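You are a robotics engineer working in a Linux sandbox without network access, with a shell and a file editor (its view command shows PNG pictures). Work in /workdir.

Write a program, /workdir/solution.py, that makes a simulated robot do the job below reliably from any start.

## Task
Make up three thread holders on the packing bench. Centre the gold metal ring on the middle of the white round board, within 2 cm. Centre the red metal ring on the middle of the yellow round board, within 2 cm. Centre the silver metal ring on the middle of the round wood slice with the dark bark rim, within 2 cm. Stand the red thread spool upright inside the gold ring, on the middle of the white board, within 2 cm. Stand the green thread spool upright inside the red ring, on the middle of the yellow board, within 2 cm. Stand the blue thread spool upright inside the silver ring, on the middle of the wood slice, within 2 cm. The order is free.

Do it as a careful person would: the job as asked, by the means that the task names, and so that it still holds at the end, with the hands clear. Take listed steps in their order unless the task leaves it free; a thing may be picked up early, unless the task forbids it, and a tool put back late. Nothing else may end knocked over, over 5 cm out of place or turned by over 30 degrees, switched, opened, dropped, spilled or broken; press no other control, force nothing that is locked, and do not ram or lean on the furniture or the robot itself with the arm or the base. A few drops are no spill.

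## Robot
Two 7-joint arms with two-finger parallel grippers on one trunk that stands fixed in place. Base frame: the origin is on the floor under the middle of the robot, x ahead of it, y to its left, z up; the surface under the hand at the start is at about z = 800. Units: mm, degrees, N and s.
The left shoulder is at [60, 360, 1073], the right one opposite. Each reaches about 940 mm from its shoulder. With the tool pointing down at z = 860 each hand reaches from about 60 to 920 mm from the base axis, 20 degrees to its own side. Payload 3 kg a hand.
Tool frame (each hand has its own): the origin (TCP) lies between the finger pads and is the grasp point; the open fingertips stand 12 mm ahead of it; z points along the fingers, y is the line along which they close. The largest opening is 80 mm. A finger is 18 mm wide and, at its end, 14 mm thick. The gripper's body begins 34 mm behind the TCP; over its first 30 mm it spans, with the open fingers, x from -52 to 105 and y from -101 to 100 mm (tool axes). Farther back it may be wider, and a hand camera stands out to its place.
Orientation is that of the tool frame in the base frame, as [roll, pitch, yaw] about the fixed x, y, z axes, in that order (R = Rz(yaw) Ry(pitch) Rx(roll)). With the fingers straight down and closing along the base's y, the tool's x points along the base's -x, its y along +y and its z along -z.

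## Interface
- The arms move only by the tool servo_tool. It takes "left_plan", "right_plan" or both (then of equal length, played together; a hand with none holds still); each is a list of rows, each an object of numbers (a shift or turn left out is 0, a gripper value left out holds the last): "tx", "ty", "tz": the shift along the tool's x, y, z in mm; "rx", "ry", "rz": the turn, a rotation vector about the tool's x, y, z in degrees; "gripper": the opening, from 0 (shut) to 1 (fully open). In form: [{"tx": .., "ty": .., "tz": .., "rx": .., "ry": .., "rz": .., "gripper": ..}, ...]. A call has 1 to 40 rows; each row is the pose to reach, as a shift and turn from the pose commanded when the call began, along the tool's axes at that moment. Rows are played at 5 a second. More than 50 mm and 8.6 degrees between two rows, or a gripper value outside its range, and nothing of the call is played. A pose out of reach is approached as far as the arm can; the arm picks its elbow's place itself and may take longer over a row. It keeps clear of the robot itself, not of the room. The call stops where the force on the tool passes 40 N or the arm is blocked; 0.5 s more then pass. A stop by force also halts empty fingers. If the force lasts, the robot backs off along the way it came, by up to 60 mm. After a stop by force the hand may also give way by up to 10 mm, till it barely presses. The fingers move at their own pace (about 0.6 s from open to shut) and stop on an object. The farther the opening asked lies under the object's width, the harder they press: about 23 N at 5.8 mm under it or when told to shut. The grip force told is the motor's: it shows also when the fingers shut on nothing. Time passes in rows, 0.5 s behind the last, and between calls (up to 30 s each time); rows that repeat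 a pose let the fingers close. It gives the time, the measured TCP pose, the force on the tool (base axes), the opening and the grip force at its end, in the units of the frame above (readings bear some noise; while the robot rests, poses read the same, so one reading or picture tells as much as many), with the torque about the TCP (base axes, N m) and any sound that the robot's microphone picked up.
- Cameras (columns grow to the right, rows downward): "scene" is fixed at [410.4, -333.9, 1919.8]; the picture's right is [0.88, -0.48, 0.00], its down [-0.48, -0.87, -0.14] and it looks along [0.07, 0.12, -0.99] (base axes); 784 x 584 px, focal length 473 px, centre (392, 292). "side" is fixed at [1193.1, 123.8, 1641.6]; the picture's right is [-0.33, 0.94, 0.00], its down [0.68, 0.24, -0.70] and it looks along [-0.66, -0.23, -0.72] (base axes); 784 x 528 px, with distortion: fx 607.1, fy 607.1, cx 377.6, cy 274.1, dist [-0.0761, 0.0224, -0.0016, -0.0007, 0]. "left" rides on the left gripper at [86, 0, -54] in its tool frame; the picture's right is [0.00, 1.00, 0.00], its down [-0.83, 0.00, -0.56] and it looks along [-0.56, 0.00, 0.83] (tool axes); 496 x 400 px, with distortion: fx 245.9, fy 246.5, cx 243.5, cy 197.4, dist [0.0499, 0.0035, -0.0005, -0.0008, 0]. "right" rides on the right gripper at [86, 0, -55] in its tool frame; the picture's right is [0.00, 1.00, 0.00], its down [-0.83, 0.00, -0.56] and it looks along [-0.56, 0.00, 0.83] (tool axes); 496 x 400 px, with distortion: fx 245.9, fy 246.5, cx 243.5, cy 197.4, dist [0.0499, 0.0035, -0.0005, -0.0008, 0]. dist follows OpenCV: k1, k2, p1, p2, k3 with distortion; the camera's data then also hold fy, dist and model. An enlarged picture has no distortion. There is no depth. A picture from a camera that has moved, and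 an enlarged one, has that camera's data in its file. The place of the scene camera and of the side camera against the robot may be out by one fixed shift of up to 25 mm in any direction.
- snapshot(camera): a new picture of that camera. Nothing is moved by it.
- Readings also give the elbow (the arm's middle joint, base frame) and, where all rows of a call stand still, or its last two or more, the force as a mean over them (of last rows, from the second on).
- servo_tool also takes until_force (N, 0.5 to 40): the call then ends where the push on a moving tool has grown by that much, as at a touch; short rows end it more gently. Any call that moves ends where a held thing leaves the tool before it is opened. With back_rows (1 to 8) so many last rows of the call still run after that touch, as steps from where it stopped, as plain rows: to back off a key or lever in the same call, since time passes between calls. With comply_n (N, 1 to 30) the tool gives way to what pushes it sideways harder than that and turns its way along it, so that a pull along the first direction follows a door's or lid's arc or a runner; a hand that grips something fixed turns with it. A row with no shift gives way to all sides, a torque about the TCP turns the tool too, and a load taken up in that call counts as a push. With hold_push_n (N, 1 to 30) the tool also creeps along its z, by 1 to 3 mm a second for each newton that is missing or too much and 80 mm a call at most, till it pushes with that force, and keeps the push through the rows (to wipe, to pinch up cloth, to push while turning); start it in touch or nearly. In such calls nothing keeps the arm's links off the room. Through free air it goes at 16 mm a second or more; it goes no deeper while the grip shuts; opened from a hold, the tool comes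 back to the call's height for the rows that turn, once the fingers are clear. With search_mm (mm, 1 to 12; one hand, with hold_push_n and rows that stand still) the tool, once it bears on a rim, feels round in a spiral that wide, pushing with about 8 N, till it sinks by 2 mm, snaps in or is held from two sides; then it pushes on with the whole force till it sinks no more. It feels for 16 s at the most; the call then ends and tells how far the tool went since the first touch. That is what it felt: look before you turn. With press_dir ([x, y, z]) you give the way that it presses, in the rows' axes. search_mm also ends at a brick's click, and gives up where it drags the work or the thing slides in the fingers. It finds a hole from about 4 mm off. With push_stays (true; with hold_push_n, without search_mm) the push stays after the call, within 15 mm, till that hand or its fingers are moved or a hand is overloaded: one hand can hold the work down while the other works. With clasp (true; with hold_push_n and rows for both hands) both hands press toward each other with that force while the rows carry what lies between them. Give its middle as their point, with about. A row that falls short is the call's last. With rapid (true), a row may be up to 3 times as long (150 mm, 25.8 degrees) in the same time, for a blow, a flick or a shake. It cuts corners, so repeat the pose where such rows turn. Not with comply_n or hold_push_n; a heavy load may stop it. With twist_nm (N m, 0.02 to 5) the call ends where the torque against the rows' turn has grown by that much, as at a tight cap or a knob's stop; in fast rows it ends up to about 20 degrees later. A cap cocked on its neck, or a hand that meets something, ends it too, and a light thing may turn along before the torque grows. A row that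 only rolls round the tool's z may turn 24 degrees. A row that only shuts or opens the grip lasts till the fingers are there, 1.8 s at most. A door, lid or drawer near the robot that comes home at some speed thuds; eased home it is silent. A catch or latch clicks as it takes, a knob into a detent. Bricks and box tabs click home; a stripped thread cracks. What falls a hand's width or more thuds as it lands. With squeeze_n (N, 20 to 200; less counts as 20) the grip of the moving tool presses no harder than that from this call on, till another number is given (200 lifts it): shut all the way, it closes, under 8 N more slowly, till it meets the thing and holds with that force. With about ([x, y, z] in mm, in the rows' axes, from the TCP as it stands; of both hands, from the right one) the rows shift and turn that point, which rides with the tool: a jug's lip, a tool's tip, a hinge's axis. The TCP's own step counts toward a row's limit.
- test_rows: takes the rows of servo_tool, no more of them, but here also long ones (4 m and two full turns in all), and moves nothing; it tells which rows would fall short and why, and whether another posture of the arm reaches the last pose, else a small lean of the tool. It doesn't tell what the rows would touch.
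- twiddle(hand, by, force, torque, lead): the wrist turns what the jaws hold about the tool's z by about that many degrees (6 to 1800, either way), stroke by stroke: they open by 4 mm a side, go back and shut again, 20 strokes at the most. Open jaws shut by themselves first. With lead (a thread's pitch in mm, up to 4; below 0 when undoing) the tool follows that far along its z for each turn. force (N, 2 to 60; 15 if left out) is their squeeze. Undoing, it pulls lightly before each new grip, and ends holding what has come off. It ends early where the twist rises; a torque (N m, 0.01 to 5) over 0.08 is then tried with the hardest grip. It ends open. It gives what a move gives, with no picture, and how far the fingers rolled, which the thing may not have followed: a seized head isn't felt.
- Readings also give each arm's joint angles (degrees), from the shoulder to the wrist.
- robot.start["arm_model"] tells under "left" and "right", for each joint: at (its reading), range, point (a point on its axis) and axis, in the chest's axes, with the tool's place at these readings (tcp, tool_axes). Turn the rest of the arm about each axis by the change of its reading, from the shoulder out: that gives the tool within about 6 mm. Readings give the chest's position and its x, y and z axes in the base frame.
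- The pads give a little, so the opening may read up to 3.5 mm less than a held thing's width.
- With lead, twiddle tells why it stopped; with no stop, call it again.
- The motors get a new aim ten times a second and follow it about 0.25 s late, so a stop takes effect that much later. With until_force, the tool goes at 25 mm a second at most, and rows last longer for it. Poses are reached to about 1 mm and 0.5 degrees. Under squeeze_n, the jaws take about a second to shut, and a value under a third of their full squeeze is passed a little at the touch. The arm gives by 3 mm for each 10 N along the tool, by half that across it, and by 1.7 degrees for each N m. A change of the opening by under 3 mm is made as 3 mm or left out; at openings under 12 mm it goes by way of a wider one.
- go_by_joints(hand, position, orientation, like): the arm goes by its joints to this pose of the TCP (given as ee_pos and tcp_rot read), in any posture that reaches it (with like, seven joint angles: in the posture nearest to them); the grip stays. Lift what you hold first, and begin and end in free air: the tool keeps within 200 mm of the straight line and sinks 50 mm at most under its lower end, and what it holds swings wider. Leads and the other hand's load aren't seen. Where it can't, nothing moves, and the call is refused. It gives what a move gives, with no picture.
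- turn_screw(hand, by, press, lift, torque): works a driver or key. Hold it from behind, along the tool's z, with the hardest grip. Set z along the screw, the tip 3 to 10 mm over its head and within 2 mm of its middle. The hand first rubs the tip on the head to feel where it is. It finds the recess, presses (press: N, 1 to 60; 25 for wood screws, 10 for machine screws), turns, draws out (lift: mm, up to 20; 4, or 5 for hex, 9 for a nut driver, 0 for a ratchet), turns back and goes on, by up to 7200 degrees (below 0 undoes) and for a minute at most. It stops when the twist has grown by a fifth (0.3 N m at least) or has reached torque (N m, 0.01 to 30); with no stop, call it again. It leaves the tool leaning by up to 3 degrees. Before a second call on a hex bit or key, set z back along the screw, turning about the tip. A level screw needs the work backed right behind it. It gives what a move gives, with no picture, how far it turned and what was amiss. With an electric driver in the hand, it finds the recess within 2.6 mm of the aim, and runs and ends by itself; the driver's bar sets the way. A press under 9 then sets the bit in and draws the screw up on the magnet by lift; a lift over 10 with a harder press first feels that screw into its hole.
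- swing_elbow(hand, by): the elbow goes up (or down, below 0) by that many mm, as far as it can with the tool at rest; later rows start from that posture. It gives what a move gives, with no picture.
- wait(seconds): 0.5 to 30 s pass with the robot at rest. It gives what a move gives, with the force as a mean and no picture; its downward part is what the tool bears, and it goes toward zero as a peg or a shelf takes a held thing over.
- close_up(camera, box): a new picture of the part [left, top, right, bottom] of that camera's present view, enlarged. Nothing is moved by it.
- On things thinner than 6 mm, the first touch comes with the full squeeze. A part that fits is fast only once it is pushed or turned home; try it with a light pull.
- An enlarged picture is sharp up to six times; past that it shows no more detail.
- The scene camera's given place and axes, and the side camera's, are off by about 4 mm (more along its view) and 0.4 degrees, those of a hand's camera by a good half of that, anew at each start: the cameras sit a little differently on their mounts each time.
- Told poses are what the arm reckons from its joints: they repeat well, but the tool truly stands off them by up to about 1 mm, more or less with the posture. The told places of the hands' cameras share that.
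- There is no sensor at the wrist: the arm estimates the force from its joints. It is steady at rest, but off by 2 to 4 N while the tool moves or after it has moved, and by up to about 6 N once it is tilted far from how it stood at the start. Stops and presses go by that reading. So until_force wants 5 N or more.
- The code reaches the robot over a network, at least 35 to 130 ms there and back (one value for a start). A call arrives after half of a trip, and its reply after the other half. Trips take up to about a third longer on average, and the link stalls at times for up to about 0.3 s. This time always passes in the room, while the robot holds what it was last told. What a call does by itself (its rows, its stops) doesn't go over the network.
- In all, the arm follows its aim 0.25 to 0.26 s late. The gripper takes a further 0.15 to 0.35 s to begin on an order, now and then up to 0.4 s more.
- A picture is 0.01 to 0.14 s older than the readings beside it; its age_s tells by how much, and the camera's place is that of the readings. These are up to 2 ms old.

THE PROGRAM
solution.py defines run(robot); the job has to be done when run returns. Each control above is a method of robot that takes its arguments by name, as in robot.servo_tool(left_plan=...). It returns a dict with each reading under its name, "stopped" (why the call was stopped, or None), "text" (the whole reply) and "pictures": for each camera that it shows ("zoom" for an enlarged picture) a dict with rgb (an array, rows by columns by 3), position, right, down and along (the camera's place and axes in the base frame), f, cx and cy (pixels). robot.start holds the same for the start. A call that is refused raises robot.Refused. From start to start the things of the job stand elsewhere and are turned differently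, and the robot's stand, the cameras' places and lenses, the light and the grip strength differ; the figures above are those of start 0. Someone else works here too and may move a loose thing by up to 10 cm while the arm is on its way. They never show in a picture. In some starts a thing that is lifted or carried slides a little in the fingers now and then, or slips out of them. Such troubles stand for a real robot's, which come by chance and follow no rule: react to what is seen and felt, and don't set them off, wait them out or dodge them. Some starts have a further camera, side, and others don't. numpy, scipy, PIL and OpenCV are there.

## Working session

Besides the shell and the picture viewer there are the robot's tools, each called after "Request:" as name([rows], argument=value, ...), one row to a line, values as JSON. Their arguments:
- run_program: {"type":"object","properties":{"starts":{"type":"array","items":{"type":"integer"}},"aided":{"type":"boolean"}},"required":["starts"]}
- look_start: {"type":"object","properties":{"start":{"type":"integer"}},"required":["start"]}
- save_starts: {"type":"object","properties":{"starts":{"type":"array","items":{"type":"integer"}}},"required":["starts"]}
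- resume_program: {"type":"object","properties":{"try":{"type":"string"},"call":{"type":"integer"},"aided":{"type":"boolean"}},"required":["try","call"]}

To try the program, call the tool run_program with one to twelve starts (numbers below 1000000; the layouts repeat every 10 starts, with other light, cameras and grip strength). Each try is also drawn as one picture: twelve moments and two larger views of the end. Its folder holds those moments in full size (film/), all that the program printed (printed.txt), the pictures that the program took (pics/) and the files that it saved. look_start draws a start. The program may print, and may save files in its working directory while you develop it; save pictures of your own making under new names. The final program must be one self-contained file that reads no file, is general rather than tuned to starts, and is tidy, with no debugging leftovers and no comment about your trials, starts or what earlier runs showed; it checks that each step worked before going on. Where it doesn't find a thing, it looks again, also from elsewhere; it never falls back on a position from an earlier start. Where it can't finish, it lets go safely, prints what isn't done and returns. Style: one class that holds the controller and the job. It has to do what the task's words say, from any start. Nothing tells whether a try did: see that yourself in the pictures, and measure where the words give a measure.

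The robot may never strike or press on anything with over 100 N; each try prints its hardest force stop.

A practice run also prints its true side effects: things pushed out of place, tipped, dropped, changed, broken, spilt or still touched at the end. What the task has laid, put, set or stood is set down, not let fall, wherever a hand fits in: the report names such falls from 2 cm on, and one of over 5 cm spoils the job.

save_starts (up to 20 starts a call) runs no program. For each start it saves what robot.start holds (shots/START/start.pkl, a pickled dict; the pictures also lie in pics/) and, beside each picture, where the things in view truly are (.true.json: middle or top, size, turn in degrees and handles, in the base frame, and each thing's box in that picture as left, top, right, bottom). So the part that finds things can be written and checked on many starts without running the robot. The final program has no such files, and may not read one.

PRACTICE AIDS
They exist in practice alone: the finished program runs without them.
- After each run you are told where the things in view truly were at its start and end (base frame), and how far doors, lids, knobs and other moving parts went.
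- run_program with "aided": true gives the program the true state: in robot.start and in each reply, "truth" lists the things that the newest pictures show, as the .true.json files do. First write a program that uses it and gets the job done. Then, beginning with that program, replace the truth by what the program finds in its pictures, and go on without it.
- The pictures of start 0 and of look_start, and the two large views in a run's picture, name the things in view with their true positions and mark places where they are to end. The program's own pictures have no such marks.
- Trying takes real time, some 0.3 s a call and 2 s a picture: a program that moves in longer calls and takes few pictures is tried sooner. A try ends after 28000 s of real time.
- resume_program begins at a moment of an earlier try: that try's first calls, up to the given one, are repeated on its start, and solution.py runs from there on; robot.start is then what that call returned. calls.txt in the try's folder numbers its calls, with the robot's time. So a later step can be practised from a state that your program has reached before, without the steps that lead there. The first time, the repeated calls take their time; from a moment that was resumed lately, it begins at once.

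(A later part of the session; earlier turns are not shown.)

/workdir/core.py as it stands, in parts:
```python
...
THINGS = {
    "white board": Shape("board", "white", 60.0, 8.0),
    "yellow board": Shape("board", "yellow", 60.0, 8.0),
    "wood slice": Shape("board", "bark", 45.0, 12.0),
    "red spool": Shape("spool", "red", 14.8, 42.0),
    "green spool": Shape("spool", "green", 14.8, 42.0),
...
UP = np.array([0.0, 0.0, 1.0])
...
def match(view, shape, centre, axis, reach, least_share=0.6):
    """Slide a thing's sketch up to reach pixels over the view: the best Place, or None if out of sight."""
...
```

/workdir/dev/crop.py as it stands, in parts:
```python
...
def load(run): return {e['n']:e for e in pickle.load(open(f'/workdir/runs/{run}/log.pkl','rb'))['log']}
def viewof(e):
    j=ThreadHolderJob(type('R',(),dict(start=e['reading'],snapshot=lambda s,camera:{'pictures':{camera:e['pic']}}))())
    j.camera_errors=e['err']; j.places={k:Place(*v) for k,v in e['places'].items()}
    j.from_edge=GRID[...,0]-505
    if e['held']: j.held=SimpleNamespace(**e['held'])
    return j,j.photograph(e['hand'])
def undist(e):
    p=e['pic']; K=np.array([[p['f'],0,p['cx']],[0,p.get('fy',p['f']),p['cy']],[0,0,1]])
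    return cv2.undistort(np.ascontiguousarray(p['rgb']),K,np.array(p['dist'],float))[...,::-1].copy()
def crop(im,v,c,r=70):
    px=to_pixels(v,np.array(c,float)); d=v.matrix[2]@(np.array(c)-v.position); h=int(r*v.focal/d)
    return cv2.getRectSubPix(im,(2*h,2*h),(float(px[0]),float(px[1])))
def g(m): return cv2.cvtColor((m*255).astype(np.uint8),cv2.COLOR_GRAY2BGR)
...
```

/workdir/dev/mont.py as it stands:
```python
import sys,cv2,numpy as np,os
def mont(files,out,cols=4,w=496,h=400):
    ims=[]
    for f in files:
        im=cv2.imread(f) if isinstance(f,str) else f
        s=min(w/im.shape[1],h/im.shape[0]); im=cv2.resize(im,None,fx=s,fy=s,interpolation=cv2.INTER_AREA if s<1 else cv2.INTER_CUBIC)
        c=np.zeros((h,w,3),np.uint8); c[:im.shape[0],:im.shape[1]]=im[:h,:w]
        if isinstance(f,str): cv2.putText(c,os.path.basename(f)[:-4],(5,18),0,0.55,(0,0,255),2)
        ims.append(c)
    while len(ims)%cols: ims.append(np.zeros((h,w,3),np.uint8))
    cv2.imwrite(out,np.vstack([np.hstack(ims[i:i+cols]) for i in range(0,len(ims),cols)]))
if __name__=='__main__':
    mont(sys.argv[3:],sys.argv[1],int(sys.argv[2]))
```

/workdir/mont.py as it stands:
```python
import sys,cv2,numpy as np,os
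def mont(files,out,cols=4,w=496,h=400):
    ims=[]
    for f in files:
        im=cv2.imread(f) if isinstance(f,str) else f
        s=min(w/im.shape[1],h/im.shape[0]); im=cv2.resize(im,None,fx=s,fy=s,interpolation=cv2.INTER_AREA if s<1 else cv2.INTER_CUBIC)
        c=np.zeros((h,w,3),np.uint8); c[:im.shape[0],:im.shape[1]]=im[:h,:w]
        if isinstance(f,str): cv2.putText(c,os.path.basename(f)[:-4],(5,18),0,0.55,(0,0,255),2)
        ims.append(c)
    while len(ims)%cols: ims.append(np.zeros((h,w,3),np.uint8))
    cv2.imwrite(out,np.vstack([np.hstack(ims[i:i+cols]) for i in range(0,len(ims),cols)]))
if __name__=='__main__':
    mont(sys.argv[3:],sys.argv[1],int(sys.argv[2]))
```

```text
truly, at the end (base frame, mm): wire coil middle [616.0, -10.0, 816.0], turned 72.0 degrees; round board middle [618.0, -8.0, 804.0], turned -87.0 degrees; wire coil middle [671.0, 189.0, 816.0], turned -27.0 degrees; round board middle [670.0, 190.0, 804.0], turned -82.0 degrees; wire coil middle [610.0, -244.0, 820.0], turned 134.0 degrees; wood slice middle [611.0, -244.0, 806.0], turned -8.0 degrees; thread spool middle [615.0, -9.0, 829.0], turned 130.0 degrees; thread spool middle [668.0, 189.0, 829.0], turned 99.0 degrees; thread spool middle [608.0, -243.0, 833.0], turned -46.0 degrees; thread spool middle [690.0, 390.0, 821.0], turned 90.0 degrees; paint pot middle [810.0, 510.0, 818.0], turned 90.0 degrees
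l [668.0, 189.0, 858.0] -> [667.0, 190.0, 829.0] tilt 0 in-hand [ 1.5 -0.3 12.1]
  #96 t=146.1 l[2] [669.6 189.2 840.9] w28.9 Fz4.3  
  #97 t=147.8 l[3] [669.4 189.4 838.4] w52.0 Fz-0.4  
  #98 t=149.2 l[4] [669.1 189.9 925.3] w52.0 Fz0.2  
    look #99 green spool [669.2 188.4 829. ] s0.83, yellow board [670.5 188.4 804. ] s0.94
ADVANCE blue spool
    grasp_pose [ 528.9 -112.3  833.     0.     0. ]
  #100 t=152.8 l[10] [ 449.9  518.5 1079.4] w52.0 Fz0.1  
  #101 t=156.1 r[10] [ 528.5 -113.1  926.1] w51.4 Fz-0.8  
    look #102 blue spool [ 526.4 -110.1  821. ] s0.84
    grasp_pose [ 526.4 -110.1  833.     0.     0. ]
  #103 t=158.4 r[3] [ 527.1 -109.2  872.6] w51.4 Fz2.0  
    look #104 blue spool [ 525.7 -110.1  821. ] s0.84
  #105 t=159.5 r[1] [ 526.1 -110.2  872.6] w51.4 Fz1.6  
  #106 t=161.7 r[8] [ 525.1 -109.7  833.3] w51.4 Fz1.8  
  #108 t=163.6 r[3] [ 525.  -110.2  833.1] w29.2 Fz0.8  
  #109 t=167.4 r[16] [ 607.  -241.1  875.1] w29.2 Fz0.0  
      TRUE thread spool [526.0, -109.0, 821.0] -> [608.0, -241.0, 863.0] tilt 0 in-hand [-1.   0.1 12.1]
    measure_held (array([-4.5, -2.2, 16.6]), array([-0.07, -0.01, -1.  ]))
    aim #110 wood slice [ 612.4 -244.8  806. ] s0.59, silver ring [ 610.4 -245.1  820. ] s0.83
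  #111 t=168.9 r[1] [ 607.2 -243.4  874.8] w29.2 Fz0.3  
  #112 t=171.9 r[12] [ 606.7 -242.7  845.6] w29.2 Fz1.1  
      TRUE thread spool [608.0, -241.0, 863.0] -> [608.0, -243.0, 834.0] tilt 1 in-hand [-1.3 -0.2 11.6]
  #113 t=173.1 r[3] [ 606.7 -242.8  845.7] w52.2 Fz0.6  
  #114 t=174.5 r[4] [ 605.9 -242.   924.5] w52.2 Fz-1.8  
    look #115 blue spool [ 608.7 -244.9  833. ] s0.84, wood slice [ 613.3 -244.8  806. ] s0.62
  #116 t=176.8 r[6] [619.8 -11.  923.6] w80.0 Fz-0.1  
    look #117 white board [617.4  -9.6 804. ] s0.90, gold ring [617.3 -10.8 816. ] s0.74, red spool [615.3 -10.7 829. ] s0.64
  #118 t=180.4 r[13] [ 450.  -521.6 1077.6] w80.0 Fz0.5  
  #119 t=183.0 l[10] [672.  188.6 926.6] w80.0 Fz-0.3  
    look #120 yellow board [670.5 188.4 804. ] s0.95, red ring [671.6 187.9 816. ] s0.86, green spool [668.4 188.4 829. ] s0.82
  #121 t=186.0 l[10] [ 450.6  521.1 1080. ] w80.0 Fz-0.5  
  #122 t=188.2 r[8] [ 613.  -245.2  924.4] w80.0 Fz1.0  
    look #123 wood slice [ 613.3 -244.8  806. ] s0.61, silver ring [ 612.1 -245.1  820. ] s0.75, blue spool [ 607.9 -244.2  833. ] s0.83
  #124 t=192.0 l[8] [ 449.8  520.9 1079.9] w80.0 Fz-0.7 r[8] [ 449.3 -520.  1079. ] w80.0 Fz-0.4  
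All three thread holders are made up.
cpu 18 real 319

start 7: the program ran to its end; ended at 186 s after 124 calls; force stops 0; side effects: none; picture: runs/010_start7/film.png
truly, at the start (base frame, mm): wire coil middle [677.0, -249.0, 808.0], turned -118.0 degrees; round board middle [650.0, -73.0, 804.0], turned -90.0 degrees; wire coil middle [568.0, 355.0, 808.0], turned -154.0 degrees; round board middle [576.0, 136.0, 804.0], turned -46.0 degrees; wire coil middle [538.0, -595.0, 808.0], turned 64.0 degrees; wood slice middle [692.0, -488.0, 806.0], turned 21.0 degrees; thread spool middle [716.0, -175.0, 821.0], turned -106.0 degrees; thread spool middle [716.0, 290.0, 821.0], turned -115.0 degrees; thread spool middle [543.0, -158.0, 821.0], turned -28.0 degrees; ink pad middle [810.0, -340.0, 807.0], turned 90.0 degrees; wooden plaque middle [810.0, -450.0, 806.0], turned -90.0 degrees; rubber stamp middle [810.0, -235.0, 835.0], turned -90.0 degrees; leather tag middle [820.0, 100.0, 802.0], turned -90.0 degrees; leather tag middle [820.0, 165.0, 802.0], turned -90.0 degrees; thread spool middle [690.0, 390.0, 821.0], turned 90.0 degrees; wooden plaque middle [810.0, -550.0, 806.0], turned -90.0 degrees
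truly, at the end (base frame, mm): wire coil middle [650.0, -73.0, 816.0], turned -118.0 degrees; round board middle [650.0, -73.0, 804.0], turned -90.0 degrees; wire coil middle [574.0, 136.0, 816.0], turned -154.0 degrees; round board middle [576.0, 136.0, 804.0], turned -46.0 degrees; wire coil middle [691.0, -488.0, 820.0], turned 64.0 degrees; wood slice middle [692.0, -488.0, 806.0], turned 21.0 degrees; thread spool middle [647.0, -72.0, 829.0], turned -106.0 degrees; thread spool middle [572.0, 136.0, 829.0], turned -114.0 degrees; thread spool middle [690.0, -488.0, 833.0], turned -29.0 degrees; thread spool middle [690.0, 390.0, 821.0], turned 90.0 degrees; paint pot middle [810.0, 510.0, 818.0], turned 90.0 degrees; glue stick middle [810.0, -650.0, 844.0], turned -90.0 degrees
1  
  #96 t=138.5 l[3] [572.8 135.4 838.8] w51.9 Fz2.6  
  #97 t=139.9 l[4] [572.5 135.7 924.7] w51.9 Fz0.3  
    look #98 green spool [573.8 137.  829. ] s0.84, yellow board [575.7 136.7 804. ] s0.92
ADVANCE blue spool
    grasp_pose [ 542.6 -161.6  833.     0.     0. ]
  #99 t=142.6 l[10] [ 450.4  521.7 1078. ] w51.9 Fz1.8  
  #100 t=144.9 r[9] [ 542.3 -161.3  925.8] w52.3 Fz0.4  
    look #101 blue spool [ 545.  -157.3  821. ] s0.83
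    grasp_pose [ 545.  -157.3  833.     0.     0. ]
  #102 t=147.1 r[3] [ 543.9 -158.7  872.3] w52.3 Fz-0.1  
    look #103 blue spool [ 544.3 -157.8  821. ] s0.85
  #104 t=147.9 r[1] [ 545.3 -157.9  873.3] w52.3 Fz-0.6  
  #105 t=150.3 r[9] [ 543.9 -157.7  832.7] w52.3 Fz0.2  
  #107 t=152.0 r[3] [ 543.8 -157.4  832.9] w28.8 Fz1.2  
  #108 t=158.8 r[31] [ 692.2 -488.5  873.4] w28.8 Fz-0.6  
      TRUE thread spool [543.0, -158.0, 821.0] -> [691.0, -488.0, 862.0] tilt 1 in-hand [ 1.2  0.5 11.4]
    measure_held (array([-3. ,  0.7, 14.9]), array([ 0.  , -0.01, -1.  ]))
    aim #109 wood slice [ 696.1 -487.3  806. ] s0.56, silver ring [ 692.8 -487.7  820. ] s0.79
  #110 t=160.0 r[1] [ 691.3 -488.1  873.1] w28.8 Fz-0.4  
  #111 t=163.4 r[13] [ 690.7 -488.1  844.8] w28.8 Fz0.5 stopped in row 13 (right hand): the force on the tool changed by as much as 
      TRUE thread spool [691.0, -488.0, 862.0] -> [690.0, -488.0, 833.0] tilt 1 in-hand [ 0.7  0.1 11.8]
  #112 t=164.3 r[2] [ 690.9 -488.1  844.7] w28.8 Fz4.7  
  #113 t=165.9 r[3] [ 690.9 -488.2  842.7] w51.9 Fz0.5  
  #114 t=167.2 r[4] [ 690.4 -488.2  924.8] w51.9 Fz-0.6  
    look #115 blue spool [ 691.4 -488.1  833. ] s0.83, wood slice [ 695.6 -487.9  806. ] s0.59
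  #116 t=170.4 r[10] [652.  -75.6 925.3] w79.8 Fz-0.6  
    look #117 white board [650.7 -72.9 804. ] s0.85, gold ring [651.7 -72.5 816. ] s0.71, red spool [648.5 -72.7 829. ] s0.65
  #118 t=173.7 r[12] [ 448.3 -520.4 1077.1] w79.8 Fz0.8  
  #119 t=177.2 l[10] [577.1 137.9 926.1] w79.8 Fz1.0  
    look #120 yellow board [575.7 136.7 804. ] s0.93, red ring [574.1 136.9 816. ] s0.87, green spool [573.  137.1 829. ] s0.84
  #121 t=180.8 l[10] [ 450.2  519.3 1079.3] w79.8 Fz0.2  
  #122 t=182.7 r[7] [ 695.4 -488.3  926. ] w79.8 Fz-1.0  
    look #123 wood slice [ 696.5 -487.9  806. ] s0.60, silver ring [ 693.6 -488.4  820. ] s0.71, blue spool [ 691.4 -487.4  833. ] s0.81
  #124 t=186.0 l[7] [ 449.2  520.8 1079.6] w79.8 Fz0.8 r[7] [ 450.4 -520.3 1078.2] w79.8 Fz0.3  
All three thread holders are made up.
cpu 16 real 304

start 8: the program ran to its end; ended at 195 s after 124 calls; force stops 0; side effects: none; picture: runs/010_start8/film.png
truly, at the start (base frame, mm): wire coil middle [604.0, -245.0, 808.0], turned 42.0 degrees; round board middle [573.0, -74.0, 804.0], turned -114.0 degrees; wire coil middle [524.0, 285.0, 808.0], turned 92.0 degrees; round board middle [662.0, 87.0, 804.0], turned 3.0 degrees; wire coil middle [687.0, -541.0, 808.0], turned -135.0 degrees; wood slice middle [647.0, -370.0, 806.0], turned -67.0 degrees; thread spool middle [731.0, 182.0, 821.0], turned -81.0 degrees; thread spool middle [731.0, 275.0, 821.0], turned -79.0 degrees; thread spool middle [730.0, -119.0, 821.0], turned -27.0 degrees; thread spool middle [690.0, 340.0, 821.0], turned 90.0 degrees; badge front middle [810.0, 240.0, 803.0], turned 90.0 degrees; badge back middle [810.0, 310.0, 803.0], turned 90.0 degrees; leather tag middle [820.0, 115.0, 802.0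], turned -90.0 degrees; rubber stamp middle [810.0, -285.0, 835.0], turned -90.0 degrees; leather tag middle [820.0, 50.0, 802.0], turned -90.0 degrees; badge back middle [810.0, 380.0, 803.0], turned 90.0 degrees
truly, at the end (base frame, mm): wire coil middle [571.0, -75.0, 816.0], turned 42.0 degrees; round board middle [573.0, -75.0, 804.0], turned -114.0 degrees; wire coil middle [662.0, 87.0, 816.0], turned 93.0 degrees; round board middle [662.0, 87.0, 804.0], turned 3.0 degrees; wire coil middle [646.0, -368.0, 820.0], turned -135.0 degrees; wood slice middle [647.0, -370.0, 806.0], turned -67.0 degrees; thread spool middle [570.0, -75.0, 829.0], turned -79.0 degrees; thread spool middle [660.0, 86.0, 829.0], turned -78.0 degrees; thread spool middle [643.0, -368.0, 833.0], turned -27.0 degrees; thread spool middle [690.0, 340.0, 821.0], turned 90.0 degrees; paint pot middle [810.0, 535.0, 818.0], turned 90.0 degrees
 [662.2  86.7 840.7] w28.6 Fz4.0  
  #97 t=146.5 l[3] [662.2  86.5 838.8] w51.6 Fz-0.3  
  #98 t=147.8 l[4] [662.   86.6 924.6] w51.6 Fz-2.1  
    look #99 green spool [661.4  84.6 829. ] s0.83, yellow board [662.2  85.4 804. ] s0.95
ADVANCE blue spool
    grasp_pose [ 731.8 -120.7  833.     0.     0. ]
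  #100 t=151.8 l[12] [ 451.6  519.2 1079.3] w51.6 Fz-0.5  
  #101 t=155.5 r[12] [ 731.2 -121.3  925.9] w52.0 Fz2.2  
    look #102 blue spool [ 729.4 -120.   821. ] s0.78
    grasp_pose [ 729.4 -120.   833.     0.     0. ]
  #103 t=157.7 r[3] [ 728.8 -118.7  871.7] w52.0 Fz1.4  
    look #104 blue spool [ 728.7 -119.4  821. ] s0.77
  #105 t=158.6 r[1] [ 729.2 -119.7  873.2] w52.0 Fz1.3  
  #106 t=161.0 r[9] [ 728.3 -119.1  833.2] w52.0 Fz1.6  
  #108 t=162.8 r[3] [ 728.3 -119.   833.2] w28.9 Fz1.7  
  #109 t=168.0 r[23] [ 646.8 -369.7  875.4] w28.9 Fz1.1  
      TRUE thread spool [730.0, -119.0, 821.0] -> [648.0, -370.0, 864.0] tilt 1 in-hand [-1.3 -0.3 11.4]
    measure_held (array([-4.5, -1.3, 18.2]), array([ 0., -0., -1.]))
    aim #110 wood slice [ 648.8 -369.4  806. ] s0.58, silver ring [ 645.1 -369.1  820. ] s0.71
  #111 t=169.4 r[1] [ 640.9 -367.4  874.8] w28.9 Fz1.1  
      TRUE thread spool [648.0, -370.0, 864.0] -> [642.0, -368.0, 863.0] tilt 1 in-hand [-1.2 -0.6 11.8]
  #112 t=172.3 r[12] [ 642.2 -367.6  847.1] w28.9 Fz0.7  
      TRUE thread spool [642.0, -368.0, 863.0] -> [644.0, -368.0, 835.0] tilt 0 in-hand [-1.8 -0.5 12.1]
  #113 t=173.5 r[3] [ 642.1 -367.5  846.9] w51.9 Fz1.5  
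  #114 t=174.9 r[4] [ 641.7 -367.3  924.6] w51.9 Fz-0.9  
    look #115 blue spool [ 642.6 -368.1  833. ] s0.81, wood slice [ 648.8 -369.4  806. ] s0.59
  #116 t=177.5 r[7] [574.7 -76.1 925.8] w80.0 Fz0.1  
    look #117 white board [571.4 -75.9 804. ] s0.77, gold ring [570.7 -75.5 816. ] s0.68, red spool [569.  -74.9 829. ] s0.60
  #118 t=182.7 r[11] [ 451.6 -520.8 1078.3] w80.0 Fz0.9  
  #119 t=185.8 l[12] [659.   80.8 924. ] w79.6 Fz-0.7  
    look #120 yellow board [661.8  86.7 804. ] s0.95, red ring [662.1  86.2 816. ] s0.88, green spool [661.   85.5 829. ] s0.84
  #121 t=189.3 l[12] [ 450.1  520.9 1081.2] w79.6 Fz-1.0  
  #122 t=192.0 r[7] [ 647.1 -370.9  924.3] w80.0 Fz0.8  
    look #123 wood slice [ 648.8 -370.2  806. ] s0.60, silver ring [ 645.9 -369.1  820. ] s0.68, blue spool [ 642.6 -368.8  833. ] s0.81
  #124 t=195.4 l[7] [ 449.1  521.1 1079.6] w79.6 Fz-0.9 r[7] [ 450.8 -520.3 1080.3] w80.0 Fz-0.3  
All three thread holders are made up.
cpu 18 real 305

start 9: the program ran to its end; ended at 217 s after 142 calls; force stops 0; side effects: none; picture: runs/010_start9/film.png
truly, at the start (base frame, mm): wire coil middle [655.0, -100.0, 808.0], turned 95.0 degrees; round board middle [610.0, 33.0, 804.0], turned -20.0 degrees; wire coil middle [559.0, 493.0, 808.0], turned -150.0 degrees; round board middle [588.0, 231.0, 804.0], turned -163.0 degrees; wire coil middle [611.0, -481.0, 808.0], turned 129.0 degrees; wood slice middle [555.0, -225.0, 806.0], turned 139.0 degrees; thread spool middle [752.0, 135.0, 821.0], turned 178.0 degrees; thread spool middle [745.0, 369.0, 821.0], turned 122.0 degrees; thread spool middle [738.0, -181.0, 821.0], turned -142.0 degrees; thread spool middle [690.0, 440.0, 821.0], turned 90.0 degrees; leather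 tag middle [820.0, 215.0, 802.0], turned -90.0 degrees; leather tag middle [820.0, 150.0, 802.0], turned -90.0 degrees; badge front middle [810.0, 340.0, 803.0], turned 90.0 degrees; badge back middle [810.0, 410.0, 803.0], turned 90.0 degrees; rubber stamp middle [810.0, -185.0, 835.0], turned -90.0 degrees; ink pad middle [810.0, -290.0, 807.0], turned 90.0 degrees
truly, at the end (base frame, mm): wire coil middle [610.0, 33.0, 816.0], turned 95.0 degrees; round board middle [611.0, 33.0, 804.0], turned -20.0 degrees; wire coil middle [588.0, 231.0, 816.0], turned -151.0 degrees; round board middle [588.0, 231.0, 804.0], turned -163.0 degrees; wire coil middle [545.0, -226.0, 820.0], turned 128.0 degrees; wood slice middle [555.0, -225.0, 806.0], turned 139.0 degrees; thread spool middle [608.0, 33.0, 829.0], turned 177.0 degrees; thread spool middle [586.0, 232.0, 829.0], turned 121.0 degrees; thread spool middle [550.0, -225.0, 833.0], turned -144.0 degrees; thread spool middle [690.0, 440.0, 821.0], turned 90.0 degrees; glue stick middle [810.0, -600.0, 844.0], turned -90.0 degrees; paint pot middle [810.0, 560.0, 818.0], turned 90.0 degrees
 833.     0.     0. ]
  #117 t=177.3 l[8] [ 450.1  519.7 1078.5] w52.0 Fz0.2  
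  #118 t=180.9 r[11] [ 742.1 -184.3  926.4] w52.0 Fz1.4  
    look #119 blue spool [ 740.2 -181.4  821. ] s0.86
    grasp_pose [ 740.2 -181.4  833.     0.     0. ]
  #120 t=183.0 r[3] [ 740.3 -180.2  872.1] w52.0 Fz0.7  
    look #121 blue spool [ 740.9 -181.4  821. ] s0.93
  #122 t=184.1 r[1] [ 740.3 -181.   873.3] w52.0 Fz1.7  
  #123 t=186.5 r[9] [ 741.6 -181.7  832.6] w52.0 Fz2.9  
  #125 t=188.4 r[3] [ 741.7 -181.9  832.9] w28.1 Fz2.3  
  #126 t=192.4 r[17] [ 557.1 -224.9  875.1] w27.6 Fz0.1  
      TRUE wire coil [554.0, -225.0, 820.0] -> [544.0, -226.0, 820.0] tilt 0 FAR
      TRUE thread spool [738.0, -181.0, 821.0] -> [556.0, -224.0, 849.0] tilt 1 in-hand [ 1.1  0.8 26.1]
    measure_held (array([ 1.4, -0.4, 22.4]), array([ 0.,  0., -1.]))
    aim #127 wood slice [ 556.7 -225.7  806. ] s0.52, silver ring [ 546.6 -226.3  820. ] s0.80
  #128 t=193.6 r[1] [ 550.9 -225.6  875. ] w27.6 Fz-0.3  
      TRUE thread spool [556.0, -224.0, 849.0] -> [550.0, -225.0, 849.0] tilt 1 in-hand [ 0.9  0.7 26. ]
  #129 t=195.9 r[10] [ 550.1 -225.7  859.6] w27.6 Fz1.1 stopped in row 8 (right hand): the force on the tool changed by as much as  
      TRUE thread spool [550.0, -225.0, 849.0] -> [550.0, -225.0, 833.0] tilt 1 in-hand [ 0.1  0.8 26.6]
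  #130 t=197.3 r[7] [ 550.2 -225.8  859.5] w27.6 Fz-0.1 stopped in row 4 (right hand): the force on the tool changed by as much as  
  #131 t=198.6 r[3] [ 550.2 -225.6  859.5] w51.5 Fz-0.8  
  #132 t=199.8 r[3] [ 550.1 -225.6  924.5] w51.5 Fz1.5  
    look #133 blue spool [ 552.  -225.4  833. ] s0.88, wood slice [ 556.7 -224.9  806. ] s0.57
  #134 t=202.9 r[8] [ 449.5 -521.3 1079. ] w51.5 Fz1.5  
  #135 t=205.9 l[12] [612.   33.2 924.8] w80.1 Fz0.4  
    look #136 white board [611.8  34.1 804. ] s0.96, gold ring [610.8  34.9 816. ] s0.78, red spool [609.9  33.9 829. ] s0.72
  #137 t=207.8 l[5] [588.4 233.6 925.4] w80.1 Fz1.4  
    look #138 yellow board [588.8 232.4 804. ] s0.95, red ring [587.9 232.  816. ] s0.87, green spool [587.2 233.2 829. ] s0.83
  #139 t=210.3 l[8] [ 447.9  518.4 1081.7] w80.1 Fz-0.5  
  #140 t=213.3 r[8] [ 557.1 -227.4  925. ] w79.6 Fz0.8  
    look #141 wood slice [ 557.1 -225.1  806. ] s0.56, silver ring [ 545.8 -226.3  820. ] s0.80, blue spool [ 552.  -225.4  833. ] s0.87
  #142 t=217.1 l[8] [ 450.   520.3 1080.3] w80.1 Fz1.7 r[8] [ 450.5 -517.7 1080.4] w79.6 Fz1.7  
All three thread holders are made up.
cpu 19 real 358
```

```bash
cd /workdir; for s in 0 2 3 4 5 6 7 8 9; do echo "=== $s"; grep -E -B1 -A1 "Setback|MOVED|FAR" runs/010_start$s/printed.txt | cut -c1-170 | grep -v '^--' | grep -vE "^RECOVER|look #|measure_held"; done
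```

```text
=== 0
  #55 t=82.6 r[3] [ 547.  -623.1  855.6] w80.0 Fz-0.2  
      TRUE MOVED wire coil [548.0, -622.0, 808.0] -> [596.0, -543.0, 808.0] tilt 0
Setback: the silver ring has moved
  #94 t=136.2 l[11] [653.1   8.3 870.8] w0.0 Fz-0.1 stopped in row 7 (left hand): the held thing left the tool; the commanded p 
      TRUE thread spool [708.0, 31.0, 821.0] -> [677.0, 21.0, 821.0] tilt 0 FAR
Setback: the red spool slipped out of the fingers
      TRUE thread spool [591.0, 373.0, 821.0] -> [699.0, 158.0, 829.0] tilt 0 in-hand [ 1.   1.3 42.5]
Setback: the green spool slipped out of the fingers
=== 2
  #38 t=53.4 l[3] [606.  383.2 856. ] w80.0 Fz2.9  
      TRUE MOVED wire coil [605.0, 381.0, 808.0] -> [562.0, 353.0, 808.0] tilt 0
Setback: the red ring has moved
=== 3
  #28 t=38.0 r[3] [623.8 -99.6 829.7] w80.0 Fz-0.5  
      TRUE MOVED wire coil [625.0, -100.0, 817.0] -> [625.0, -100.0, 816.0] tilt 0
  #29 t=39.3 r[4] [623.5 -99.3 924.9] w80.0 Fz-0.9  
  #111 t=165.9 r[18] [ 594.3 -368.2  874.9] w27.6 Fz1.4  
      TRUE wire coil [596.0, -368.0, 820.0] -> [596.0, -402.0, 820.0] tilt 0 FAR
      TRUE thread spool [539.0, -192.0, 821.0] -> [592.0, -368.0, 849.0] tilt 1 in-hand [ 2.5  0.1 25.9]
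  #113 t=167.7 r[4] [ 594.8 -368.3  924.7] w27.6 Fz-1.2  
      TRUE wire coil [596.0, -402.0, 820.0] -> [596.0, -407.0, 818.0] tilt 21 FAR
      TRUE thread spool [592.0, -368.0, 849.0] -> [592.0, -368.0, 899.0] tilt 1 in-hand [ 2.8  0.3 25.7]
    aim #114 wood slice [ 594.  -368.1  806. ] s0.72, silver ring [ 593.1 -405.6  828.4] s0.59 axis [-0.03 -0.27  0.96]
Setback: the silver ring is no longer in place
  #159 t=277.8 r[3] [ 588.  -409.3  836.6] w5.9 Fz-0.1  
      TRUE MOVED wire coil [596.0, -407.0, 818.0] -> [589.0, -437.0, 815.0] tilt 12
  #160 t=280.0 r[3] [ 588.1 -409.3  836.7] w80.0 Fz-0.1  
Setback: the fingers did not get the silver ring
  #186 t=320.0 r[3] [ 596.8 -377.2  824.6] w79.7 Fz-0.4  
      TRUE MOVED wire coil [596.0, -370.0, 822.0] -> [595.0, -370.0, 820.0] tilt 0
  #187 t=321.6 r[5] [ 596.1 -377.3  925.1] w79.7 Fz-1.0  
=== 4
  #29 t=42.3 r[5] [582.8 -54.6 925.3] w79.6 Fz-1.2  
Setback: the white board is not where it was
  #80 t=124.8 r[3] [ 710.1 -138.5  872.2] w52.0 Fz0.5  
      TRUE MOVED thread spool [708.0, -139.0, 821.0] -> [724.0, -79.0, 821.0] tilt 0
Setback: the red spool has moved
=== 5
  #54 t=79.3 r[3] [ 626.7 -611.9  856.9] w80.0 Fz2.7  
      TRUE MOVED wire coil [627.0, -612.0, 808.0] -> [581.0, -653.0, 808.0] tilt 0
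Setback: the silver ring has moved
  #56 t=81.1 r[3] [ 626.  -611.9  924.4] w80.0 Fz0.7  
      TRUE MOVED wire coil [581.0, -653.0, 808.0] -> [568.0, -664.0, 808.0] tilt 0
  #57 t=83.9 l[11] [ 540.6   59.9 1079.8] w80.0 Fz0.9 r[11] [ 539.9 -580.  1079.9] w80.0 Fz0.0  
  #96 t=140.5 l[3] [ 6.196e+02 -3.000e-01  8.439e+02] w52.1 Fz0.8  
      TRUE MOVED thread spool [620.0, 0.0, 832.0] -> [620.0, 0.0, 829.0] tilt 0
  #97 t=141.9 l[4] [619.   -0.  925.4] w52.1 Fz-0.9  
  #111 t=160.1 l[3] [570.  191.4 844.6] w51.7 Fz0.3  
      TRUE MOVED thread spool [571.0, 191.0, 833.0] -> [570.0, 192.0, 829.0] tilt 0
  #112 t=161.5 l[4] [569.4 192.1 924.5] w51.7 Fz0.6  
=== 6
=== 7
=== 8
  #27 t=38.6 r[3] [568.2 -74.7 826.7] w79.6 Fz0.4  
      TRUE MOVED wire coil [571.0, -74.0, 819.0] -> [571.0, -75.0, 816.0] tilt 0
  #28 t=40.0 r[4] [568.6 -73.9 924.9] w79.6 Fz-1.0  
=== 9
  #55 t=86.3 r[3] [ 613.2 -482.   856. ] w80.1 Fz1.3  
      TRUE MOVED wire coil [611.0, -481.0, 808.0] -> [571.0, -471.0, 808.0] tilt 0
      TRUE MOVED wire coil [571.0, -471.0, 808.0] -> [558.0, -467.0, 808.0] tilt 0
Setback: the silver ring has moved
  #126 t=192.4 r[17] [ 557.1 -224.9  875.1] w27.6 Fz0.1  
      TRUE wire coil [554.0, -225.0, 820.0] -> [544.0, -226.0, 820.0] tilt 0 FAR
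      TRUE thread spool [738.0, -181.0, 821.0] -> [556.0, -224.0, 849.0] tilt 1 in-hand [ 1.1  0.8 26.1]
```

```bash
cd /workdir; for s in 0 2 3 4 5 6 7 8 9; do echo "=== $s"; grep -E -B1 "measure_held" runs/010_start$s/printed.txt | grep -v '^--' | sed -e 's/.*TRUE \(wire\|thread\) [a-z]* .*tilt/\1 tilt/' -e 's/array//g' -e 's/measure_held//' | paste - - | cut -c1-150; done; grep -A25 "#95 " runs/010_start0/printed.txt | head -5; grep -B8 -A3 "green spool slipped" runs/010_start0/printed.txt | cut -c1-160
```

```text
=== 0
wire tilt 1 in-hand [0.1 0.3 8.3]	     (([2.4, 0.4, 5.7]), ([ 0.,  0., -1.]))
wire tilt 1 in-hand [-1.1  0.1  6.5]	     (([-1.1, -2. ,  8.5]), ([ 0.01,  0.  , -1.  ]))
wire tilt 0 in-hand [-0.1  0.3  8.6]	     (([1.7, 0.4, 5.5]), ([-0., -0., -1.]))
thread tilt 0 in-hand [ 0.9 -0.5 11.3]	     (([-2.7, -1.6, 14.6]), ([-0.  ,  0.01, -1.  ]))
thread tilt 1 in-hand [ 1.6  0.3 11.8]	     (([ 3.1, -0.9,  9.4]), ([ 0.,  0., -1.]))
=== 2
wire tilt 0 in-hand [ 1.8 -0.3  7.9]	     (([-1. ,  1.6,  8. ]), ([-0.,  0., -1.]))
wire tilt 1 in-hand [ 2.6 -0.4  7.5]	     (([4.5, 0. , 2.7]), ([ 0.  , -0.01, -1.  ]))
wire tilt 1 in-hand [ 1.4 -0.   7.6]	     (([1.8, 1.2, 4.8]), ([ 0., -0., -1.]))
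thread tilt 0 in-hand [ 2.8  0.  12. ]	     (([-1. ,  0.8, 13.4]), ([-0.07,  0.  , -1.  ]))
thread tilt 1 in-hand [ 1.9 -0.6 11.2]	     (([-0.2,  0.8, 10. ]), ([-0.07, -0.01, -1.  ]))
thread tilt 1 in-hand [ 1.  -0.2 10.5]	     (([0.7, 2. , 8.5]), ([ 0., -0., -1.]))
=== 3
wire tilt 1 in-hand [-0.9 -0.4  8.4]	     (([-1. , -0. ,  8.6]), ([-0.  , -0.01, -1.  ]))
wire tilt 1 in-hand [-0.6 -0.2 10.4]	     (([-1.6, -0.8, 11.6]), ([-0., -0., -1.]))
wire tilt 0 in-hand [-0.3 -0.1  7.6]	     (([ 1.2, -0.4,  6.1]), ([-0.  , -0.01, -1.  ]))
thread tilt 1 in-hand [-3.  -0.1 25.4]	     (([-1.5, -1.2, 22.1]), ([ 0.07, -0.  , -1.  ]))
thread tilt 0 in-hand [ 0.8  0.4 11.6]	     (([ 0.9, -0.4, 11.9]), ([-0., -0., -1.]))
thread tilt 1 in-hand [ 2.5  0.1 25.9]	     (([ 6.3, -0.9, 22.4]), ([-0., -0., -1.]))
thread tilt 1 in-hand [ 2.8  0.3 25.7]	     (([ 2.2, -0.1, 26.8]), ([-0., -0., -1.]))
wire tilt 13 in-hand [ 6.1 -0.6  3. ]	     (([ 8.2, -2.1, -0.1]), ([-0.15, -0.  , -0.99]))
thread tilt 1 in-hand [ 1.2  0.2 11.7]	     (([ 0.7, -1.3, 12.2]), ([ 0.,  0., -1.]))
=== 4
wire tilt 1 in-hand [-3.4  0.5  9.1]	     (([ 0.7, -4.2,  0.5]), ([ 0.02, -0.28, -0.96]))
wire tilt 0 in-hand [-0.2  0.5  8.4]	     (([-1.5,  0.8,  9.8]), ([ 0.,  0., -1.]))
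wire tilt 0 in-hand [ 2.6 -0.3  7.1]	     (([3. , 0.4, 0.1]), ([ 0.  , -0.01, -1.  ]))
thread tilt 0 in-hand [ 3.4 -0.  12.2]	     (([2.3, 0. , 8. ]), ([-0.07,  0.  , -1.  ]))
thread tilt 0 in-hand [ 2.   0.3 11.6]	     (([ 0.4,  0. , 11.9]), ([-0.01, -0.01, -1.  ]))
thread tilt 0 in-hand [ 4.4  0.1 12. ]	     (([-6.7,  0.4, 16.4]), ([-0.2 , -0.  , -0.98]))
=== 5
wire tilt 0 in-hand [-1.4  0.9  8.7]	     (([-0.7, -0.4,  8.3]), ([ 0., -0., -1.]))
wire tilt 1 in-hand [-2.6  0.8  6.9]	     (([-5.8, -0.8, 12.3]), ([ 0., -0., -1.]))
wire tilt 1 in-hand [-1.5  0.6  8.7]	     (([0.1, 0.4, 8.6]), ([ 0.01, -0.  , -1.  ]))
thread tilt 0 in-hand [-0.7  0.1 12.3]	     (([-5. ,  0. , 19.4]), ([-0.08,  0.  , -1.  ]))
thread tilt 0 in-hand [-0.4  0.3 11.3]	     (([-6. ,  0. , 18.9]), ([-0.07,  0.  , -1.  ]))
thread tilt 0 in-hand [-1.5  0.7 11.3]	     (([-0.4, -0.4, 11.4]), ([-0., -0., -1.]))
=== 6
wire tilt 0 in-hand [-1.5 -0.5  8.3]	     (([-4.6, -1.2, 12.6]), ([ 0., -0., -1.]))
wire tilt 0 in-hand [-0.1 -0.4  8.2]	     (([-0.5, -0.4,  8.9]), ([ 0., -0., -1.]))
wire tilt 0 in-hand [-0.3  0.4  8.1]	     (([-2. , -0.8, 11.3]), ([-0., -0., -1.]))
thread tilt 0 in-hand [ 1.1  0.  11.8]	     (([-2.4, -0.9, 13.7]), ([ 0.01, -0.  , -1.  ]))
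thread tilt 0 in-hand [ 1.5 -0.4 11.8]	     (([-1.3, -0.9, 13.9]), ([-0.07,  0.  , -1.  ]))
thread tilt 0 in-hand [-1.   0.1 12.1]	     (([-4.5, -2.2, 16.6]), ([-0.07, -0.01, -1.  ]))
=== 7
wire tilt 0 in-hand [0.2 0.3 7.1]	     (([-2.8,  0.3, 10.8]), ([-0.,  0., -1.]))
wire tilt 1 in-hand [1.3 0.7 8. ]	     (([-0.8,  1.2,  7.6]), ([-0.01, -0.01, -1.  ]))
wire tilt 0 in-hand [1.4 0.6 8.1]	     (([-2.9,  0.3, 12.1]), ([ 0.,  0., -1.]))
thread tilt 0 in-hand [ 2.3 -0.  11.3]	     (([-2.2, -0.1, 16. ]), ([-0.07,  0.  , -1.  ]))
thread tilt 1 in-hand [ 0.7  0.7 11.8]	     (([-2.1,  0.8, 13.9]), ([-0.07, -0.01, -1.  ]))
thread tilt 1 in-hand [ 1.2  0.5 11.4]	     (([-3. ,  0.7, 14.9]), ([ 0.  , -0.01, -1.  ]))
=== 8
wire tilt 0 in-hand [-2.2 -0.   8.1]	     (([-5.2, -0.5, 15.5]), ([ 0.01, -0.  , -1.  ]))
wire tilt 0 in-hand [0.4 0.4 9.1]	     (([-0.6, -1.6,  8.6]), ([-0.,  0., -1.]))
wire tilt 0 in-hand [-0.2 -0.1  8.4]	     (([-3. , -0.5, 14.4]), ([-0.,  0., -1.]))
thread tilt 1 in-hand [ 1.6  0.2 11.8]	     (([ 0.2, -2.1, 11.9]), ([-0.01, -0.  , -1.  ]))
thread tilt 0 in-hand [ 2.2  0.4 11.4]	     (([-0.8, -2.1, 13.5]), ([-0.06,  0.  , -1.  ]))
thread tilt 1 in-hand [-1.3 -0.3 11.4]	     (([-4.5, -1.3, 18.2]), ([ 0., -0., -1.]))
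=== 9
wire tilt 0 in-hand [2.4 0.7 8.1]	     (([-1.2,  0.4,  8.5]), ([-0.,  0., -1.]))
wire tilt 0 in-hand [-0.2  0.3  8.3]	     (([-1.5,  0.8,  7.9]), ([ 0., -0., -1.]))
wire tilt 0 in-hand [1.8 0.8 9. ]	     (([-0.8,  0.8,  8.4]), ([-0., -0., -1.]))
thread tilt 0 in-hand [ 1.2  0.5 10.9]	     (([-0.9,  0.8, 11.5]), ([ 0.,  0., -1.]))
thread tilt 1 in-hand [ 1.7  0.4 12.1]	     (([-0.8,  1.2, 13.5]), ([-0.07, -0.  , -1.  ]))
thread tilt 1 in-hand [ 1.1  0.8 26.1]	     (([ 1.4, -0.4, 22.4]), ([ 0.,  0., -1.]))
  #95 t=137.4 l[3] [652.9   8.5 924.5] w0.0 Fz0.0  
  #96 t=139.1 l[5] [ 539.8   59.2 1080.5] w80.0 Fz0.4 r[5] [ 539.6 -580.3 1080.2] w80.0 Fz-0.6  
  #99 t=141.1 l[6] [ 541.   270.1 1078.7] w80.0 Fz0.6 r[6] [ 539.6 -340.2 1078.2] w80.0 Fz1.5  
  #102 t=143.1 l[6] [ 539.5  480.1 1080.5] w80.0 Fz-0.1 r[6] [ 539.3  -99.5 1080.9] w80.0 Fz0.9  
    survey edge [505. 505. 505. 505. 505.]
    grasp_pose [591.1 373.1 833.    0.    0. ]
  #124 t=173.4 l[3] [591.4 374.7 872.7] w52.3 Fz0.2  
    look #125 green spool [591.1 372.5 821. ] s0.88
  #126 t=174.4 l[1] [591.6 371.9 873.4] w52.3 Fz-0.4  
  #127 t=176.7 l[9] [590.6 371.9 833.1] w52.3 Fz-0.7  
  #129 t=178.0 l[3] [590.5 372.  833.3] w28.3 Fz-0.5  
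  #130 t=183.1 l[21] [700.2 156.8 871.5] w0.0 Fz-1.2 stopped in row 21 (left hand): the held thing left the tool; the commanded  
      TRUE thread spool [591.0, 373.0, 821.0] -> [699.0, 158.0, 829.0] tilt 0 in-hand [ 1.   1.3 42.5]
Setback: the green spool slipped out of the fingers
RECOVER
  #131 t=184.2 l[3] [700.2 157.4 924.8] w0.0 Fz-1.7  
  #132 t=186.0 l[6] [ 540.    60.  1080.9] w79.7 Fz-0.3 r[6] [ 540.2 -580.  1079.9] w80.0 Fz1.1  
```

```bash
cd /workdir; cat > dev/c6.py <<'EOF'
from crop import *
ims=[]
for run,n,c,col in [('010_start4',30,(582,-56,804),'white'),('010_start4',144,(582,-56,804),'white'),('010_start8',117,(573,-75,804),'white'),('010_start2',138,(678,141,804),'yellow'),('010_start9',141,(555,-225,806),'bark'),('010_start7',123,(692,-488,806),'bark'),('010_start3',114,(594,-380,806),'grey')]:
    e=load(run)[n]; j,v=viewof(e); im=undist(e)
    ims.append([crop(im,v,c,80),crop(g(v.maps[col]),v,c,80),crop(g(v.maps['bare']),v,c,80)])
mont([i[k] for k in range(3) for i in ims],'/workdir/view/a.png',7,220,220)
EOF
python3 dev/c6.py
```

```text
(no output)
```

View /workdir/view/a.png

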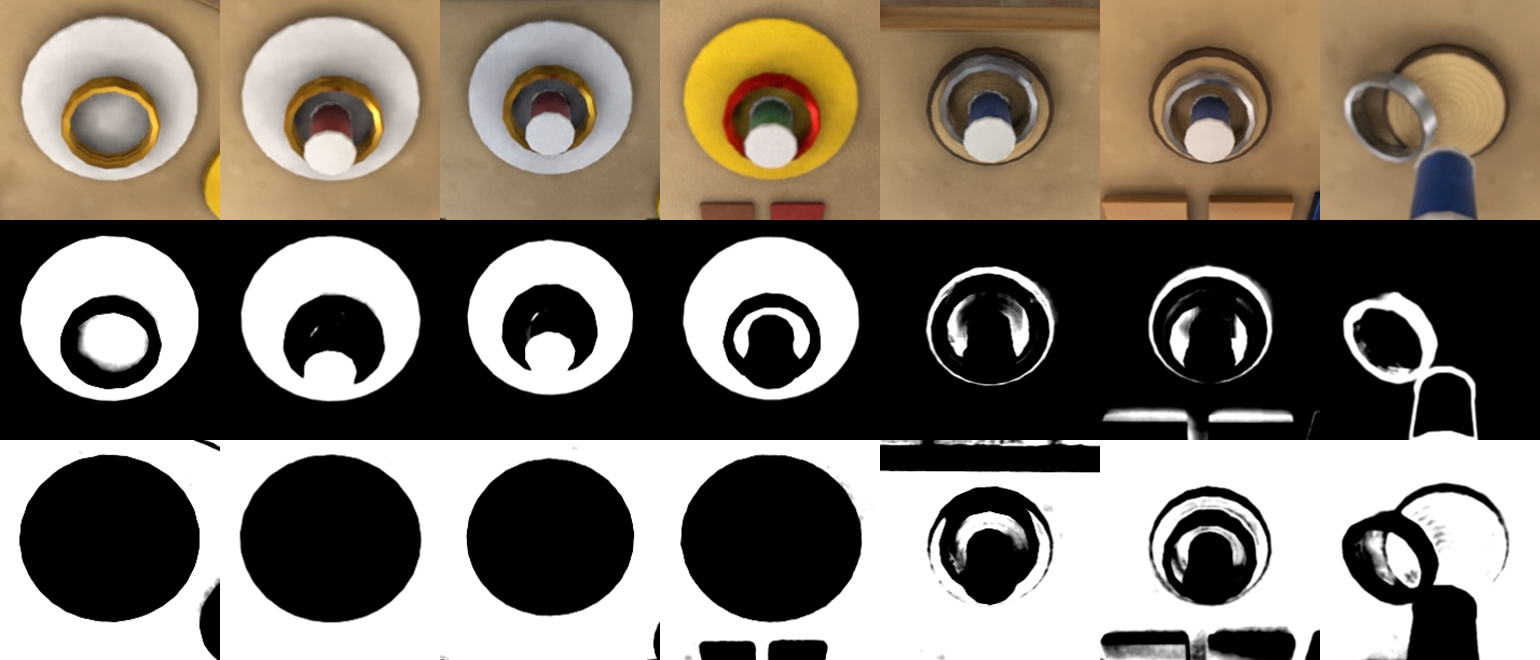

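```bash
cd /workdir; cat > dev/c7.py <<'EOF'
from crop import *
import glob,json,collections
S=collections.defaultdict(set)
for f in glob.glob('/workdir/shots/*/pics/*.true.json'):
    d=json.load(open(f)); d=d if isinstance(d,list) else d.get('things',d)
    for t in d:
        if t['name'] in('wire coil', 'thread spool', 'round board', 'wood slice'): S[t['name']].add(tuple(t['size']))
print(dict(S))
for run,n,name,c in [('010_start4',30,'white board',(582,-56,804)),('010_start4',144,'white board',(582,-56,804)),('010_start4',147,'yellow board',(591,94,804)),('010_start8',117,'white board',(573,-75,804)),('010_start2',138,'yellow board',(678,141,804))]:
    e=load(run)[n]; j,v=viewof(e); p=v.position.copy(); o=[]
    for dz in range(-12,13,3):
        v.position=p+[0,0,dz]; o.append(round(match(v,THINGS[name],np.array(c,float),UP,20).score,2))
    print(run,n,e['hand'],e['pic']['f'],e['pic']['dist'],o,e['err'][e['hand']].round(1))
EOF
python3 dev/c7.py
```

```text
{'wire coil': {(66.0, 63.0, 16.0)}, 'round board': {(120.0, 120.0, 8.0)}, 'wood slice': {(90.0, 90.0, 12.0)}, 'thread spool': {(30.0, 29.0, 42.0)}}
010_start4 30 right 245.9 [ 0.0499  0.0035 -0.0005 -0.0008  0.    ] [0.93, 0.94, 0.81, 0.65, 0.5, 0.45, 0.4, 0.36, 0.34] [-0.  -0.8  0. ]
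010_start4 144 right 245.9 [ 0.0499  0.0035 -0.0005 -0.0008  0.    ] [0.93, 0.94, 0.82, 0.65, 0.51, 0.47, 0.43, 0.4, 0.38] [-0.  -0.8  0. ]
010_start4 147 left 245.9 [ 0.0499  0.0035 -0.0005 -0.0008  0.    ] [0.69, 0.75, 0.81, 0.87, 0.93, 0.94, 0.84, 0.68, 0.55] [3.7 0.6 0. ]
010_start8 117 right 245.9 [ 0.0499  0.0035 -0.0005 -0.0008  0.    ] [0.59, 0.64, 0.69, 0.75, 0.81, 0.87, 0.92, 0.94, 0.87] [ 2.4 -1.5  0. ]
010_start2 138 left 245.9 [ 0.0499  0.0035 -0.0005 -0.0008  0.    ] [0.86, 0.92, 0.94, 0.86, 0.68, 0.52, 0.47, 0.42, 0.39] [0.8 0.  0. ]
```

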